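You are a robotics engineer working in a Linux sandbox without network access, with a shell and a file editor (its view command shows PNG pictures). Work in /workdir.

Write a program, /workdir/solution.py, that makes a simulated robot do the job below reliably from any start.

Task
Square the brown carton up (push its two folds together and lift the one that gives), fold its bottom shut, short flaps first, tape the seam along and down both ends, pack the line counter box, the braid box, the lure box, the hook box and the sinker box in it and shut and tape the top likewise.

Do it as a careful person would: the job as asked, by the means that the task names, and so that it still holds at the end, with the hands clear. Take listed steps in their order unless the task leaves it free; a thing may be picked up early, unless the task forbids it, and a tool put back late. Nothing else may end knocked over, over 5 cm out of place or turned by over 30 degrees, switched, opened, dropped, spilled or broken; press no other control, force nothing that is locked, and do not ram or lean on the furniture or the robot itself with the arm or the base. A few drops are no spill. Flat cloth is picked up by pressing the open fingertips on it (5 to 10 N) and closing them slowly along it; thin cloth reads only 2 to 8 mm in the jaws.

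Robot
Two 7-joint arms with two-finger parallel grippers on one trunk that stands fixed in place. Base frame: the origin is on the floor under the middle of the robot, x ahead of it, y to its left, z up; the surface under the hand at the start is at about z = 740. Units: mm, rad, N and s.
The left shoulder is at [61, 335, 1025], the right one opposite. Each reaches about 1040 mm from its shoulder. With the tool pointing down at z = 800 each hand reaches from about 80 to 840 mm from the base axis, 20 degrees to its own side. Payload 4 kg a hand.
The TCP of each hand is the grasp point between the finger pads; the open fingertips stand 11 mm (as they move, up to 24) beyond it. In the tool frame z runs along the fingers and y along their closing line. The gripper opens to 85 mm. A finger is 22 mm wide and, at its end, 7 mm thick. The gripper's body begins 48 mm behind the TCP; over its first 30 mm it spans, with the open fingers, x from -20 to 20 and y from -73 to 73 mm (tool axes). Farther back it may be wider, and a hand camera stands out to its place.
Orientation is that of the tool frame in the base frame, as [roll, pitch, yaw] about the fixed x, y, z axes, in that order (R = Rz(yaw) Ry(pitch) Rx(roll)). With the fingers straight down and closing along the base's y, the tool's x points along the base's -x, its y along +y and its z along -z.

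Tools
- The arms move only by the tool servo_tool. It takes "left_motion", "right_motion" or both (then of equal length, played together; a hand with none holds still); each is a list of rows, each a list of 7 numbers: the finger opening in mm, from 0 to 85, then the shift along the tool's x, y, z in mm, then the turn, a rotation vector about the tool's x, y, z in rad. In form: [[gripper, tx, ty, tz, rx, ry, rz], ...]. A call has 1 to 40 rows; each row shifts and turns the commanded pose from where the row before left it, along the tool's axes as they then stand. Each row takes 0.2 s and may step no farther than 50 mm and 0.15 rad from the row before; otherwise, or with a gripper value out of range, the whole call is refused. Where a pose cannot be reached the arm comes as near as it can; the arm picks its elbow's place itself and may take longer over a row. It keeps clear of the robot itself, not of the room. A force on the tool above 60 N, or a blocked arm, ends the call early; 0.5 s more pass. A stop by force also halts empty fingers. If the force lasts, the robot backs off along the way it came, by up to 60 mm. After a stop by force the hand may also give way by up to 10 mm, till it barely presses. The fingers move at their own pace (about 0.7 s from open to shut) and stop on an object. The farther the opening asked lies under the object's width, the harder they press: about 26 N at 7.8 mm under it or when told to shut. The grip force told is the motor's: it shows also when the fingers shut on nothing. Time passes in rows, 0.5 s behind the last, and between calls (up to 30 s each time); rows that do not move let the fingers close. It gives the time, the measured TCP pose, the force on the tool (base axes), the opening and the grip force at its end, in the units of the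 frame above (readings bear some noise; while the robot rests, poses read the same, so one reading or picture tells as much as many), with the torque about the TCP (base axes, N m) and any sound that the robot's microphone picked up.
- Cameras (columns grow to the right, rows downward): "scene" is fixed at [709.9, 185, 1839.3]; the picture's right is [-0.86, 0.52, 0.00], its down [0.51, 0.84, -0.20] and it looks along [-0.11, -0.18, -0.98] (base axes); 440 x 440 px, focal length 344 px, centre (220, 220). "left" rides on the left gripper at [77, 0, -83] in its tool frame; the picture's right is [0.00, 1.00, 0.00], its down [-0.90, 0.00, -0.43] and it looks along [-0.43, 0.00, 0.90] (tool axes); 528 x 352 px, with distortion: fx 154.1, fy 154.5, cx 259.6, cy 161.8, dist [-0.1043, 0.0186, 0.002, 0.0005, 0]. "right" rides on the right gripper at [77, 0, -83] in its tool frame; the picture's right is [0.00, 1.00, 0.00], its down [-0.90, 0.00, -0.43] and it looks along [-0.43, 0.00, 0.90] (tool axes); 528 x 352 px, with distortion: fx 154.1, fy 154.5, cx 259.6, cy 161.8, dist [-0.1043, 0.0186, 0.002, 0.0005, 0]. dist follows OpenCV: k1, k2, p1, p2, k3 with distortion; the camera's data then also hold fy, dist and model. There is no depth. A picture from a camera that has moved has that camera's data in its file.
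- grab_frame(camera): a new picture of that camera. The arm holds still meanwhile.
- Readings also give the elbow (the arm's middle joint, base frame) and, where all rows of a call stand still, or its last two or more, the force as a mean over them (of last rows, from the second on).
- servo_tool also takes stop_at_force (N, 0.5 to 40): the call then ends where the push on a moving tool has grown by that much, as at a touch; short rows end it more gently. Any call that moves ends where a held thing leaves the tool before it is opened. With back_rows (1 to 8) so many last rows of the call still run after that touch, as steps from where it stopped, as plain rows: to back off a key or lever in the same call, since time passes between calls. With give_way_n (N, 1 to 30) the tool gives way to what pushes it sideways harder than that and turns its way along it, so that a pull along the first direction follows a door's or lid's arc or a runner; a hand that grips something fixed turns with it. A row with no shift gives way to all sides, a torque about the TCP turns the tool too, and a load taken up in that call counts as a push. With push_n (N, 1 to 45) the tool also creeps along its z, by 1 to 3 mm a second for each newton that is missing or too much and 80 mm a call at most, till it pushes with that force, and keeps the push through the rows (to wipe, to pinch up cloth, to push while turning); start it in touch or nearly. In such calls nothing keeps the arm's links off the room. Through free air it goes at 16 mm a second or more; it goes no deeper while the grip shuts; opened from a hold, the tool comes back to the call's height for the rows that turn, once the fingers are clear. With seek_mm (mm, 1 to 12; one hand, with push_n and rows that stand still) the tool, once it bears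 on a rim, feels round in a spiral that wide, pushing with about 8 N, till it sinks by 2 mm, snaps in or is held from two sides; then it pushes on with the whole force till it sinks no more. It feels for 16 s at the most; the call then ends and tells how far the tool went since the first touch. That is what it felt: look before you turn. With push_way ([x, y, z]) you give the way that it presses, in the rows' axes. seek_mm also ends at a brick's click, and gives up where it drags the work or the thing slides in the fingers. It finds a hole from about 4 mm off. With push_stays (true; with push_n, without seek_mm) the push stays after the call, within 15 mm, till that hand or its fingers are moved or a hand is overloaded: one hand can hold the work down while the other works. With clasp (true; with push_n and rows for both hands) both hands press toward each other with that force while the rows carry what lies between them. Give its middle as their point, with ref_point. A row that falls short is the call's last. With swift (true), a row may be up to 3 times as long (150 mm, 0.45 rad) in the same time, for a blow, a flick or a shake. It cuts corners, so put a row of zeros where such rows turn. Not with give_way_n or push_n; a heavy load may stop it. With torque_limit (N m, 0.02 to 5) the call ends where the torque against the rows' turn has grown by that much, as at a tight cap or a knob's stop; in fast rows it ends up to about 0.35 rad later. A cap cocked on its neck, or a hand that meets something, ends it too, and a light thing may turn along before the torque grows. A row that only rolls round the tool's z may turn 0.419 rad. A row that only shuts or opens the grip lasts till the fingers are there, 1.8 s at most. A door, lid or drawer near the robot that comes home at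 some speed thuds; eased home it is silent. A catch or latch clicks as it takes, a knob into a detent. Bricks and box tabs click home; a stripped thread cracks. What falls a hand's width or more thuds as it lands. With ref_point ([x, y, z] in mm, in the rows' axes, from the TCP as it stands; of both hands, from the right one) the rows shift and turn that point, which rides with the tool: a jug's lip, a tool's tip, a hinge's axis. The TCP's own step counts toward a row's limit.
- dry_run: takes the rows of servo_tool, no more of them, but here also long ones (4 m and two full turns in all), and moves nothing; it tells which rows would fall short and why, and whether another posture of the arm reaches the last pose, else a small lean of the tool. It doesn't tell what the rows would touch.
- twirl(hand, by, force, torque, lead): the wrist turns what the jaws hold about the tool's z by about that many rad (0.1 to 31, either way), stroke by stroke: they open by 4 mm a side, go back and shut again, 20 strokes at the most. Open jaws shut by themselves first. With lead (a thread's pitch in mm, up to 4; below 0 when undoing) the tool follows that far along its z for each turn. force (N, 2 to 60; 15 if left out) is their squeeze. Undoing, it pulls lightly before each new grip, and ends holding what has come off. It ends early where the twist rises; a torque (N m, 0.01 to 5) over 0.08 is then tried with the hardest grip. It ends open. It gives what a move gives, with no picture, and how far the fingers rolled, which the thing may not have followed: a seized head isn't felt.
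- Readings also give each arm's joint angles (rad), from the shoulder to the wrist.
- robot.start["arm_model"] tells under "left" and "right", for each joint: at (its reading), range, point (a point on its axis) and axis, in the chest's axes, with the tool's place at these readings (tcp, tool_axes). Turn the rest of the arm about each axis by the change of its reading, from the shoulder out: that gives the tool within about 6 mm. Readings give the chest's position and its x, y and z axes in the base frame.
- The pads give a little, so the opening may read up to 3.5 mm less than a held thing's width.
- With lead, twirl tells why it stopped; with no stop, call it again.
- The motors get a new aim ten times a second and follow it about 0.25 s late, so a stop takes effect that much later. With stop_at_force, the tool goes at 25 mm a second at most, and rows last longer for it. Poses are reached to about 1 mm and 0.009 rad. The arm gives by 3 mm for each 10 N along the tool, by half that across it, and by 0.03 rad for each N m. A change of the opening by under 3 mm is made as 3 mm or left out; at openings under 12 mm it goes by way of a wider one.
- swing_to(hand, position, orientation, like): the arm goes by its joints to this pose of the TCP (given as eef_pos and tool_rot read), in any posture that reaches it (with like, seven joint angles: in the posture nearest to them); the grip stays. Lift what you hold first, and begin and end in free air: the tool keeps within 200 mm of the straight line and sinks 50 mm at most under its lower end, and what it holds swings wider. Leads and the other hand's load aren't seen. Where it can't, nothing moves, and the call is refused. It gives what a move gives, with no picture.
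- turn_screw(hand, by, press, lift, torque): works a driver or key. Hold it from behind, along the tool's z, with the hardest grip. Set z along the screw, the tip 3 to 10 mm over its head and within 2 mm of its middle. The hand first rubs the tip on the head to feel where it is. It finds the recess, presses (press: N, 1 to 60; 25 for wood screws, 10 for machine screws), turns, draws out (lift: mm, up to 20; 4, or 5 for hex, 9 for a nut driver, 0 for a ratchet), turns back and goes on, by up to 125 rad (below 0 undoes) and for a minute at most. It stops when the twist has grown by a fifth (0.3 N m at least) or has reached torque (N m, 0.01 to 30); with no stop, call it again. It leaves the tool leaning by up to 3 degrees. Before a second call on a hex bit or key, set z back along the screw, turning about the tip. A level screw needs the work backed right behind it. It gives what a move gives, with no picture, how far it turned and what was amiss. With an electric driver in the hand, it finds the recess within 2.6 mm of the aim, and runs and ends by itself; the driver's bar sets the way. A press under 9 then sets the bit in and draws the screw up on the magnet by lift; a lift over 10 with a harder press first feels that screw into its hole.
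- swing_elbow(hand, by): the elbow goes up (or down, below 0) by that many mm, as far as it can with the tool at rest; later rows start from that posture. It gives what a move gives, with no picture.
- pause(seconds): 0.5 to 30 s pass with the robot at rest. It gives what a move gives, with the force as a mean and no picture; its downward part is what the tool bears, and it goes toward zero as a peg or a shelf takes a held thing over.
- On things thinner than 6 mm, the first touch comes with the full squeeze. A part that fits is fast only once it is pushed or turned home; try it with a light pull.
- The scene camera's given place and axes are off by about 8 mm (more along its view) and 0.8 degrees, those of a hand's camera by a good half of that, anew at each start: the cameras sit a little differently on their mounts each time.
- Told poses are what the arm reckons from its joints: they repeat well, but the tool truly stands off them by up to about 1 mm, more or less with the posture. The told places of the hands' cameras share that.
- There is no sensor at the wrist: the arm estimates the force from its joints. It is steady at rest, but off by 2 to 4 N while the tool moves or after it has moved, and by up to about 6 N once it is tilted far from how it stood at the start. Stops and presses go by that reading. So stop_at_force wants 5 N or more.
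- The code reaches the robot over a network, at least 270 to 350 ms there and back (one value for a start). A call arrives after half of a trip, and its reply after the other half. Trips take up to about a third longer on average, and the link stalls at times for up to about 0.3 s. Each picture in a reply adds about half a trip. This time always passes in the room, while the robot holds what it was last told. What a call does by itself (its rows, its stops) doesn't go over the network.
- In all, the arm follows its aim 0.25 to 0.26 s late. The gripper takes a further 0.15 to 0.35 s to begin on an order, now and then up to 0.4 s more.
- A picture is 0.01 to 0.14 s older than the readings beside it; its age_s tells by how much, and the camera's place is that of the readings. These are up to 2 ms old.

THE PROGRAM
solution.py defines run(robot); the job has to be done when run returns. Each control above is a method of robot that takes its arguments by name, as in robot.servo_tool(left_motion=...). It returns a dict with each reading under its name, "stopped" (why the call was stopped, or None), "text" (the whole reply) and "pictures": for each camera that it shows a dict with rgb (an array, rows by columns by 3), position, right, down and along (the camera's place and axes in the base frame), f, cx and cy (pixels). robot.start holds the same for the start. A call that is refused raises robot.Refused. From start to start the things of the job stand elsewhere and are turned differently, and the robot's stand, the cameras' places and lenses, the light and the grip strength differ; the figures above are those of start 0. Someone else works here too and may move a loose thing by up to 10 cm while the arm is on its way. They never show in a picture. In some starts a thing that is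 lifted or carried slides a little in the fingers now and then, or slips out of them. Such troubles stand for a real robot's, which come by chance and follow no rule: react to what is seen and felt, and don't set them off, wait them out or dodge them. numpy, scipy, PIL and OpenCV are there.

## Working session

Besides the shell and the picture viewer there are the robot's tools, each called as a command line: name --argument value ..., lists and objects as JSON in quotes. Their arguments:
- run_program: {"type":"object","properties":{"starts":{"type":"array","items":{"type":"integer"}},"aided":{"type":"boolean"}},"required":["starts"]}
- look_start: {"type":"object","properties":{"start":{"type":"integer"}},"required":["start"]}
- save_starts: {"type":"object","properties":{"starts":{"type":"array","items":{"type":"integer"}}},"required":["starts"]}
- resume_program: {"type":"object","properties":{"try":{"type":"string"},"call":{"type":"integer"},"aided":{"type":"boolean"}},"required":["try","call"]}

Start 0 reads:
time_s: 0.0
left_eef_pos: [514.4, 401.5, 1023.7]
left_tool_rot: [-3.141, -0.002, -3.14]
left_force: [0.0, 0.0, 0.0]
left_moment: [0.0, 0.0, 0.0]
left_grip_width: 85.1
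left_gripper_force: 0.0
left_joint angles: [0.136, 0.396, 0.44, 1.464, -0.169, 1.323, -2.827]
left_elbow: [224.0, 314.0, 1412.0]
right_eef_pos: [454.7, -66.7, 1076.9]
right_tool_rot: [-3.141, 0.0, 3.142]
right_force: [0.0, 0.0, 0.0]
right_moment: [0.0, 0.0, 0.0]
right_grip_width: 85.1
right_gripper_force: 0.0
right_joint angles: [0.393, 0.415, -0.312, 1.253, 0.124, 1.491, 2.452]
right_elbow: [217.2, -271.1, 1411.1]
chest position: [0.0, -0.0, 1024.8]
chest axes: [[1.0, 0.0, 0.0], [0.0, 1.0, 0.0], [0.0, 0.0, 1.0]]
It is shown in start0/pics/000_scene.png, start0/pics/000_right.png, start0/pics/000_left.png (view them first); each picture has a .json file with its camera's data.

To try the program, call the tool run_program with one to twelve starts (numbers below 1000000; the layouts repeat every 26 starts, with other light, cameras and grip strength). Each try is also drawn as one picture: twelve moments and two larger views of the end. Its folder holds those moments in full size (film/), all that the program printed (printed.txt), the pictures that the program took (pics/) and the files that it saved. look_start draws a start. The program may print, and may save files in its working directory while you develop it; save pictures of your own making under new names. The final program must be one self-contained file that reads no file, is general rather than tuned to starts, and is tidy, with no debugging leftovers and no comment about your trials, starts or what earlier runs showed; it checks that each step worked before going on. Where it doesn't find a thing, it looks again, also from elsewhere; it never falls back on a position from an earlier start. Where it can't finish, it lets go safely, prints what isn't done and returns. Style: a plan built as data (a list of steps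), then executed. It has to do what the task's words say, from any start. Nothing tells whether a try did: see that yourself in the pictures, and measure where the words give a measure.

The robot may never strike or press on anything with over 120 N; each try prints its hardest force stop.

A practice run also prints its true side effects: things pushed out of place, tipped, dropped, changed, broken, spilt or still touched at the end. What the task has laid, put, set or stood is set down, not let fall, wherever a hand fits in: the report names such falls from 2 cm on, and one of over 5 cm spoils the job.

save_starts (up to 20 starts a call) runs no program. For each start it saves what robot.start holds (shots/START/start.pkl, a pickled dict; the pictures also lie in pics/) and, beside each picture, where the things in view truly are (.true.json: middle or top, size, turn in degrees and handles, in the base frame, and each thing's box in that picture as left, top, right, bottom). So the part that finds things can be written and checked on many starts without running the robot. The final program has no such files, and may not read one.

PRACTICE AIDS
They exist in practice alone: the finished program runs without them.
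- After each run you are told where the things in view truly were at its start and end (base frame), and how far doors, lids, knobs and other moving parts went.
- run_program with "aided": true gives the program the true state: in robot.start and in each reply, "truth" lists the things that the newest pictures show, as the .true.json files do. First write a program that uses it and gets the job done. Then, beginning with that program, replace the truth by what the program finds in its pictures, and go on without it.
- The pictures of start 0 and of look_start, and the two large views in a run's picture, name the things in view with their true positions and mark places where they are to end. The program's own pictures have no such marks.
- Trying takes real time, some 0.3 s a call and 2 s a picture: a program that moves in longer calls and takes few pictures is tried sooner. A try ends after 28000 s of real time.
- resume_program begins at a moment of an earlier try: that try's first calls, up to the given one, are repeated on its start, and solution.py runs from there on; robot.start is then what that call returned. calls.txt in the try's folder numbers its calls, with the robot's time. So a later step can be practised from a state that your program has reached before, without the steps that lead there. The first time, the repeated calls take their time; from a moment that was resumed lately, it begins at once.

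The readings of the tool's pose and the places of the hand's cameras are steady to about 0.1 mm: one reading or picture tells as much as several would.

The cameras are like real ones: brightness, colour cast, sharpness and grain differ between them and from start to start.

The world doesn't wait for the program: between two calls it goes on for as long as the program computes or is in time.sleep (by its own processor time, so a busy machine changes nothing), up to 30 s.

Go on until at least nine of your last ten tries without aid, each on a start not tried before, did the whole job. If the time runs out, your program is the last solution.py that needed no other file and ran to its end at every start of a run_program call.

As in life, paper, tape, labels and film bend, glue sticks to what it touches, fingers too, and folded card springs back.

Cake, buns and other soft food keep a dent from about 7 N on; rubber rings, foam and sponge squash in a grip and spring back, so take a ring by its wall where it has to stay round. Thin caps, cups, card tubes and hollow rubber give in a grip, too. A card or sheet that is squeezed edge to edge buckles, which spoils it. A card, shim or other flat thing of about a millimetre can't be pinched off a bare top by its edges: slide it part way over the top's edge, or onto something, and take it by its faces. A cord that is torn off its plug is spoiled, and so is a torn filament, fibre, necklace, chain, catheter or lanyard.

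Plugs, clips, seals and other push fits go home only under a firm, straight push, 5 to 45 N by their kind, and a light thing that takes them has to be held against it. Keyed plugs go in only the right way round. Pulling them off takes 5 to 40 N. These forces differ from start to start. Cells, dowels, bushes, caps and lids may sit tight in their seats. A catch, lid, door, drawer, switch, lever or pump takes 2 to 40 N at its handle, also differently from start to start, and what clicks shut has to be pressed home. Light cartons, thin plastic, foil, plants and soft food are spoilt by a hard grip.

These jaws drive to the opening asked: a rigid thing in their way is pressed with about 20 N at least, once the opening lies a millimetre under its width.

```bash
cd /workdir; ls -laR . | head -50; cat start0/pics/*.json; nproc; free -g; python3 -c "import cv2, scipy, numpy; print(cv2.__version__, scipy.__version__, numpy.__version__)"; pip list 2>/dev/null
```

```text
.:
total 16
drwxr-xr-x  4 agent agent 4096 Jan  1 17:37 .
drwxr-xr-x 22 root  root  4096 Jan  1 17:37 ..
drwxr-xr-x  2 agent agent 4096 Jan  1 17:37 pics
drwxr-xr-x  3 agent agent 4096 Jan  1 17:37 start0

./pics:
total 8
drwxr-xr-x 2 agent agent 4096 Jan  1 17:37 .
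drwxr-xr-x 4 agent agent 4096 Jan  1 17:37 ..

./start0:
total 12
drwxr-xr-x 3 agent agent 4096 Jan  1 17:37 .
drwxr-xr-x 4 agent agent 4096 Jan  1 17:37 ..
drwxr-xr-x 2 agent agent 4096 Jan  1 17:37 pics

./start0/pics:
total 864
drwxr-xr-x 2 agent agent   4096 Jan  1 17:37 .
drwxr-xr-x 3 agent agent   4096 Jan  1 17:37 ..
-rw-r--r-- 1 agent agent    272 Jan  1  1970 000_left.json
-rw-r--r-- 1 agent agent 248464 Jan  1  1970 000_left.png
-rw-r--r-- 1 agent agent    268 Jan  1  1970 000_right.json
-rw-r--r-- 1 agent agent 307034 Jan  1  1970 000_right.png
-rw-r--r-- 1 agent agent    196 Jan  1  1970 000_scene.json
-rw-r--r-- 1 agent agent 307102 Jan  1  1970 000_scene.png
{"position": [436.7, 401.7, 1105.9], "right": [-0.0008, 1.0, -0.0017], "down": [0.9031, 0.0015, 0.4295], "along": [0.4295, -0.0012, -0.9031], "f": 154.1, "cx": 259.6, "cy": 161.8, "fy": 154.5, "dist": [-0.1043, 0.0186, 0.002, 0.0005, 0], "model": "radial", "age_s": 0.114}{"position": [378.7, -66.3, 1160.2], "right": [-0.0, 1.0, -0.0009], "down": [0.9023, 0.0004, 0.4311], "along": [0.4311, -0.0008, -0.9023], "f": 154.1, "cx": 259.6, "cy": 161.8, "fy": 154.5, "dist": [-0.1043, 0.0186, 0.002, 0.0005, 0], "model": "radial", "age_s": 0.09}{"position": [709.9, 185.0, 1839.3], "right": [-0.8564, 0.5162, 0.0], "down": [0.5053, 0.8383, -0.2045], "along": [-0.1056, -0.1752, -0.9789], "f": 343.7, "cx": 220.0, "cy": 220.0, "age_s": 0.107}2
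               total        used        free      shared  buff/cache   available
Mem:               3           0           3           0           0           3
Swap:              0           0           0
4.12.0 1.16.1 2.3.5
```

View /workdir/start0/pics/000_scene.png

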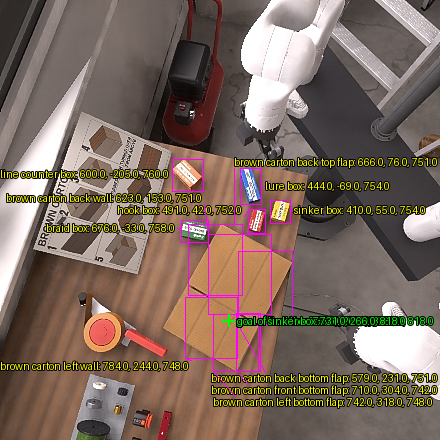

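View /workdir/start0/pics/000_right.png

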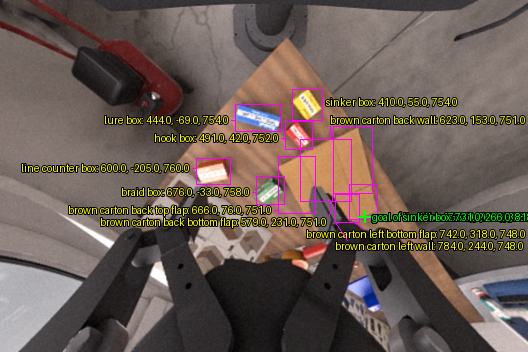

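View /workdir/start0/pics/000_left.png

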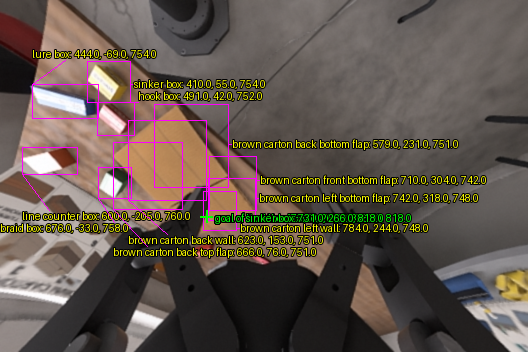

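save_starts --starts '[0,1,2,3,4,5,6,7,8,9,10,11,12]'

```text
shots/0: start.pkl, pics/000_scene.true.json, pics/000_right.true.json, pics/000_left.true.json
shots/1: start.pkl, pics/000_scene.true.json, pics/000_right.true.json, pics/000_left.true.json
shots/2: start.pkl, pics/000_scene.true.json, pics/000_right.true.json, pics/000_left.true.json
shots/3: start.pkl, pics/000_scene.true.json, pics/000_right.true.json, pics/000_left.true.json
shots/4: start.pkl, pics/000_scene.true.json, pics/000_right.true.json, pics/000_left.true.json
shots/5: start.pkl, pics/000_scene.true.json, pics/000_right.true.json, pics/000_left.true.json
shots/6: start.pkl, pics/000_scene.true.json, pics/000_right.true.json, pics/000_left.true.json
shots/7: start.pkl, pics/000_scene.true.json, pics/000_right.true.json, pics/000_left.true.json
shots/8: start.pkl, pics/000_scene.true.json, pics/000_right.true.json, pics/000_left.true.json
shots/9: start.pkl, pics/000_scene.true.json, pics/000_right.true.json, pics/000_left.true.json
shots/10: start.pkl, pics/000_scene.true.json, pics/000_right.true.json, pics/000_left.true.json
shots/11: start.pkl, pics/000_scene.true.json, pics/000_right.true.json, pics/000_left.true.json
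shots/12: start.pkl, pics/000_scene.true.json, pics/000_right.true.json, pics/000_left.true.json
```

look_start --start 1

```text
time_s: 0.0
left_eef_pos: [507.0, 195.8, 983.1]
left_tool_rot: [3.141, 0.002, 3.142]
left_force: [0.0, 0.0, 0.0]
left_moment: [0.0, 0.0, 0.0]
left_grip_width: 85.1
left_gripper_force: 0.0
left_joint angles: [-0.283, 0.607, -0.963, 1.499, 0.508, 1.3, 2.41]
left_elbow: [284.1, 402.9, 1372.9]
right_eef_pos: [438.1, -139.9, 1050.1]
right_tool_rot: [-3.141, 0.0, -3.141]
right_force: [0.0, 0.0, 0.0]
right_moment: [0.0, 0.0, 0.0]
right_grip_width: 85.1
right_gripper_force: 0.1
right_joint angles: [-0.024, 0.358, -0.695, 1.494, 0.232, 1.372, 2.456]
right_elbow: [204.0, -340.1, 1420.1]
chest position: [-0.1, 0.1, 1024.7]
chest axes: [[1.0, 0.0, 0.0], [0.0, 1.0, 0.0], [0.0, 0.0, 1.0]]
pictures: runs/002_start1/pics/000_scene.png, runs/002_start1/pics/000_right.png, runs/002_start1/pics/000_left.png
```

```bash
cd /workdir; cat shots/0/pics/000_scene.true.json; echo; python3 -c "
import pickle
d=pickle.load(open('shots/0/start.pkl','rb'))
for k,v in d.items():
    if k=='pictures':
        for c,p in v.items(): print(c,{a:(b.shape if hasattr(b,'shape') else b) for a,b in p.items()})
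    else: print(k,v)
"; ls shots/0/pics
```

```text
{"time_s": 0.0, "things": [{"name": "line counter box", "centre": [600.0, -205.0, 760.0], "size": [85.0, 52.0, 40.0], "yaw": 102.0, "tilt": 0, "foot_top_z": [740.0, 780.0], "box": [172, 159, 203, 191]}, {"name": "brown carton inside", "top": [731.0, 266.0, 818.0], "size": [208.0, 138.0], "yaw": -151.0}, {"name": "braid box", "centre": [676.0, -33.0, 758.0], "size": [75.0, 52.0, 36.0], "yaw": -44.0, "tilt": 0, "foot_top_z": [740.0, 776.0], "box": [181, 220, 208, 242]}, {"name": "lure box", "centre": [444.0, -69.0, 754.0], "size": [110.0, 38.0, 28.0], "yaw": -107.0, "tilt": 0, "foot_top_z": [740.0, 768.0], "box": [240, 168, 261, 204]}, {"name": "hook box", "centre": [491.0, 42.0, 752.0], "size": [66.0, 38.0, 24.0], "yaw": -137.0, "tilt": 0, "foot_top_z": [740.0, 764.0], "box": [248, 209, 265, 233]}, {"name": "sinker box", "centre": [410.0, 55.0, 754.0], "size": [60.0, 44.0, 28.0], "yaw": -139.0, "tilt": 0, "foot_top_z": [740.0, 768.0], "box": [270, 200, 290, 223]}, {"name": "brown carton back bottom flap", "centre": [579.0, 231.0, 751.0], "handles": [[533.0, 239.0, 751.0]], "moves": "turns", "axis": [-0.87, -0.49, 0.0], "pivot": [598.0, 197.0, 751.0], "now": 0.0, "shut_open": [90.0, 0.0], "box": [238, 251, 292, 325]}, {"name": "brown carton front bottom flap", "centre": [710.0, 304.0, 742.0], "handles": [[726.0, 348.0, 742.0]], "moves": "turns", "axis": [0.87, 0.49, 0.0], "pivot": [728.0, 271.0, 742.0], "now": 0.0, "shut_open": [90.0, 0.0], "box": [236, 313, 260, 371]}, {"name": "brown carton left bottom flap", "centre": [742.0, 318.0, 748.0], "handles": [[707.0, 332.0, 749.0]], "moves": "turns", "axis": [-0.87, -0.49, 0.03], "pivot": [761.0, 285.0, 748.0], "now": 0.0, "shut_open": [90.0, 0.0], "box": [213, 314, 258, 371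]}, {"name": "brown carton back wall", "centre": [623.0, 153.0, 751.0], "moves": "turns", "axis": [-0.49, 0.87, 0.0], "pivot": [527.0, 99.0, 749.0], "now": 178.0, "shut_open": [90.0, 0.0], "box": [208, 234, 271, 314]}, {"name": "brown carton back top flap", "centre": [666.0, 76.0, 751.0], "handles": [[681.0, 50.0, 751.0]], "moves": "turns", "axis": [0.87, 0.49, 0.0], "pivot": [648.0, 109.0, 751.0], "now": 0.0, "shut_open": [90.0, 0.0], "box": [188, 224, 242, 295]}, {"name": "brown carton left wall", "centre": [784.0, 244.0, 748.0], "moves": "turns", "axis": [-0.49, 0.87, 0.0], "pivot": [718.0, 207.0, 749.0], "now": 2.0, "shut_open": [90.0, 0.0], "box": [185, 297, 237, 358]}]}
stopped None
text time_s: 0.0
left_eef_pos: [514.4, 401.5, 1023.7]
left_tool_rot: [-3.141, -0.002, -3.14]
left_force: [0.0, 0.0, 0.0]
left_moment: [0.0, 0.0, 0.0]
left_grip_width: 85.1
left_gripper_force: 0.0
left_joint angles: [0.136, 0.396, 0.44, 1.464, -0.169, 1.323, -2.827]
left_elbow: [224.0, 314.0, 1412.0]
right_eef_pos: [454.7, -66.7, 1076.9]
right_tool_rot: [-3.141, 0.0, 3.142]
right_force: [0.0, 0.0, 0.0]
right_moment: [0.0, 0.0, 0.0]
right_grip_width: 85.1
right_gripper_force: 0.0
right_joint angles: [0.393, 0.415, -0.312, 1.253, 0.124, 1.491, 2.452]
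right_elbow: [217.2, -271.1, 1411.1]
chest position: [0.0, -0.0, 1024.8]
chest axes: [[1.0, 0.0, 0.0], [0.0, 1.0, 0.0], [0.0, 0.0, 1.0]]
time_s 0.0
left_eef_pos [514.4, 401.5, 1023.7]
left_tool_rot [-3.141, -0.002, -3.14]
left_force [0.0, 0.0, 0.0]
left_moment [0.0, 0.0, 0.0]
left_grip_width 85.1
left_gripper_force 0.0
left_joint angles [0.136, 0.396, 0.44, 1.464, -0.169, 1.323, -2.827]
left_elbow [224.0, 314.0, 1412.0]
right_eef_pos [454.7, -66.7, 1076.9]
right_tool_rot [-3.141, 0.0, 3.142]
right_force [0.0, 0.0, 0.0]
right_moment [0.0, 0.0, 0.0]
right_grip_width 85.1
right_gripper_force 0.0
right_joint angles [0.393, 0.415, -0.312, 1.253, 0.124, 1.491, 2.452]
right_elbow [217.2, -271.1, 1411.1]
chest position [0.0, -0.0, 1024.8]
chest axes [[1.0, 0.0, 0.0], [0.0, 1.0, 0.0], [0.0, 0.0, 1.0]]
scene {'position': (3,), 'right': (3,), 'down': (3,), 'along': (3,), 'f': 343.7, 'cx': 220.0, 'cy': 220.0, 'age_s': 0.107, 'rgb': (440, 440, 3)}
right {'position': (3,), 'right': (3,), 'down': (3,), 'along': (3,), 'f': 154.1, 'cx': 259.6, 'cy': 161.8, 'fy': 154.5, 'dist': (5,), 'model': 'radial', 'age_s': 0.09, 'rgb': (352, 528, 3)}
left {'position': (3,), 'right': (3,), 'down': (3,), 'along': (3,), 'f': 154.1, 'cx': 259.6, 'cy': 161.8, 'fy': 154.5, 'dist': (5,), 'model': 'radial', 'age_s': 0.114, 'rgb': (352, 528, 3)}
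arm_model {'left': {'at': [0.13631, 0.39532, 0.43947, 1.46381, -0.16965, 1.32261, -2.82708], 'range': [[-3.05433, 3.05433], [-2.19911, 2.19911], [-3.05433, 3.05433], [0.03491, 2.53073], [-3.05433, 3.05433], [-2.04204, 2.04204], [-3.05433, 3.05433]], 'point': [[60.0, 330.0, -128.4], [60.7, 335.3, 0.0], [141.9, 330.6, 194.2], [223.8, 313.6, 387.3], [417.5, 370.2, 334.5], [515.1, 401.8, 308.3], [514.7, 401.6, 140.8]], 'axis': [[0.0, 0.0, -1.0], [0.1359, 0.9907, 0.0], [0.3816, -0.0524, 0.9229], [-0.266, 0.9499, 0.1639], [0.9209, 0.3006, -0.248], [-0.3103, 0.9506, 0.0003], [-0.0024, -0.0005, -1.0]], 'slides': [False, False, False, False, False, False, False], 'tcp': [514.4, 401.5, -1.2], 'tool_axes': [[-1.0, -0.0009, 0.0024], [-0.001, 1.0, -0.0005], [-0.0024, -0.0005, -1.0]]}, 'right': {'at': [0.39218, 0.41521, -0.31189, 1.25402, 0.12444, 1.49103, 2.45236], 'range': [[-3.05433, 3.05433], [-2.19911, 2.19911], [-3.05433, 3.05433], [0.03491, 2.53073], [-3.05433, 3.05433], [-2.04204, 2.04204], [-3.05433, 3.05433]], 'point': [[60.0, -330.0, -128.4], [62.1, -335.0, 0.0], [142.9, -308.4, 192.5], [217.4, -271.0, 385.8], [373.8, -134.0, 369.9], [455.1, -66.7, 361.5], [455.0, -66.6, 194.0]], 'axis': [[0.0, 0.0, 1.0], [-0.3823, 0.9241, 0.0], [-0.3728, -0.1542, -0.915], [-0.6233, 0.7721, 0.1238], [-0.7693, -0.6339, 0.0798], [-0.6359, 0.7718, 0.0002], [0.0002, 0.0, 1.0]], 'slides': [False, False, False, False, False, False, False], 'tcp': [454.9, -66.6, 52.0], 'tool_axes': [[-1.0, 0.0001, 0.0002], [0.0001, 1.0, 0.0], [-0.0002, 0.0, -1.0]]}}
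000_left.json
000_left.png
000_left.true.json
000_right.json
000_right.png
000_right.true.json
000_scene.json
000_scene.png
000_scene.true.json
```

save_starts --starts '[13,14,15,16,17,18,19,20,21,22,23,24,25]'

```text
shots/13: start.pkl, pics/000_scene.true.json, pics/000_right.true.json, pics/000_left.true.json
shots/14: start.pkl, pics/000_scene.true.json, pics/000_right.true.json, pics/000_left.true.json
shots/15: start.pkl, pics/000_scene.true.json, pics/000_right.true.json, pics/000_left.true.json
shots/16: start.pkl, pics/000_scene.true.json, pics/000_right.true.json, pics/000_left.true.json
shots/17: start.pkl, pics/000_scene.true.json, pics/000_right.true.json, pics/000_left.true.json
shots/18: start.pkl, pics/000_scene.true.json, pics/000_right.true.json, pics/000_left.true.json
shots/19: start.pkl, pics/000_scene.true.json, pics/000_right.true.json, pics/000_left.true.json
shots/20: start.pkl, pics/000_scene.true.json, pics/000_right.true.json, pics/000_left.true.json
shots/21: start.pkl, pics/000_scene.true.json, pics/000_right.true.json, pics/000_left.true.json
shots/22: start.pkl, pics/000_scene.true.json, pics/000_right.true.json, pics/000_left.true.json
shots/23: start.pkl, pics/000_scene.true.json, pics/000_right.true.json, pics/000_left.true.json
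shots/24: start.pkl, pics/000_scene.true.json, pics/000_right.true.json, pics/000_left.true.json
shots/25: start.pkl, pics/000_scene.true.json, pics/000_right.true.json, pics/000_left.true.json
```

```bash
cd /workdir; mkdir -p v; python3 -c "
import pickle,numpy as np,cv2
from PIL import Image
ims=[]
for s in range(26):
    d=pickle.load(open(f'shots/{s}/start.pkl','rb'))
    im=d['scene']['rgb'] if 'scene' in d else d['pictures']['scene']['rgb']
    im=im.copy(); cv2.putText(im,str(s),(5,25),0,0.9,(255,255,0),2)
    ims.append(im)
    print(s,list(d.keys())[-5:],d['scene']['position'] if 'scene' in d else d['pictures']['scene']['position'])
ims+= [ims[0]*0]*1
for k in range(3):
    Image.fromarray(np.vstack([np.hstack(ims[9*k+3*r:9*k+3*r+3]) for r in range(3)])).save(f'v/m{k}.png')
d=pickle.load(open(f'shots/0/start.pkl','rb'))
print(d.keys())
"; 
```

```text
0 ['right_elbow', 'chest position', 'chest axes', 'pictures', 'arm_model'] [ 709.9  185.  1839.3]
1 ['right_elbow', 'chest position', 'chest axes', 'pictures', 'arm_model'] [7.4950e+02 7.0000e-01 1.8823e+03]
2 ['right_elbow', 'chest position', 'chest axes', 'pictures', 'arm_model'] [ 586.8  101.9 1851. ]
3 ['right_elbow', 'chest position', 'chest axes', 'pictures', 'arm_model'] [ 768.4 -226.8 1847.6]
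4 ['right_elbow', 'chest position', 'chest axes', 'pictures', 'arm_model'] [ 821.6 -173.3 1800.5]
5 ['right_elbow', 'chest position', 'chest axes', 'pictures', 'arm_model'] [ 645.8  141.8 1874.7]
6 ['right_elbow', 'chest position', 'chest axes', 'pictures', 'arm_model'] [ 940.   -45.  1829.2]
7 ['right_elbow', 'chest position', 'chest axes', 'pictures', 'arm_model'] [ 704.5  203.3 1845.9]
8 ['right_elbow', 'chest position', 'chest axes', 'pictures', 'arm_model'] [ 708.    98.4 2112.5]
9 ['right_elbow', 'chest position', 'chest axes', 'pictures', 'arm_model'] [ 649.3  -80.7 1815.8]
10 ['right_elbow', 'chest position', 'chest axes', 'pictures', 'arm_model'] [ 847.5  218.3 2208.4]
11 ['right_elbow', 'chest position', 'chest axes', 'pictures', 'arm_model'] [ 672.4  -16.7 1839.9]
12 ['right_elbow', 'chest position', 'chest axes', 'pictures', 'arm_model'] [ 850.2 -161.2 1857.9]
13 ['right_elbow', 'chest position', 'chest axes', 'pictures', 'arm_model'] [ 676.5  -26.  2140.5]
14 ['right_elbow', 'chest position', 'chest axes', 'pictures', 'arm_model'] [ 758.4  105.1 1794.4]
15 ['right_elbow', 'chest position', 'chest axes', 'pictures', 'arm_model'] [ 610.7  166.3 2214.8]
16 ['right_elbow', 'chest position', 'chest axes', 'pictures', 'arm_model'] [ 798.5 -100.9 1869.3]
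17 ['right_elbow', 'chest position', 'chest axes', 'pictures', 'arm_model'] [ 799.1  138.9 1867.3]
18 ['right_elbow', 'chest position', 'chest axes', 'pictures', 'arm_model'] [ 849.5  178.  1774.6]
19 ['right_elbow', 'chest position', 'chest axes', 'pictures', 'arm_model'] [1062.5   80.7 2130.2]
20 ['right_elbow', 'chest position', 'chest axes', 'pictures', 'arm_model'] [ 758.8  -12.6 1845.3]
21 ['right_elbow', 'chest position', 'chest axes', 'pictures', 'arm_model'] [1074.3   46.5 1791.6]
22 ['right_elbow', 'chest position', 'chest axes', 'pictures', 'arm_model'] [ 990.9   40.9 1797.6]
23 ['right_elbow', 'chest position', 'chest axes', 'pictures', 'arm_model'] [ 660.2  179.  1821.3]
24 ['right_elbow', 'chest position', 'chest axes', 'pictures', 'arm_model'] [ 562.8 -164.3 1899.8]
25 ['right_elbow', 'chest position', 'chest axes', 'pictures', 'arm_model'] [ 639.1  230.2 1850.3]
dict_keys(['stopped', 'text', 'time_s', 'left_eef_pos', 'left_tool_rot', 'left_force', 'left_moment', 'left_grip_width', 'left_gripper_force', 'left_joint angles', 'left_elbow', 'right_eef_pos', 'right_tool_rot', 'right_force', 'right_moment', 'right_grip_width', 'right_gripper_force', 'right_joint angles', 'right_elbow', 'chest position', 'chest axes', 'pictures', 'arm_model'])
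```

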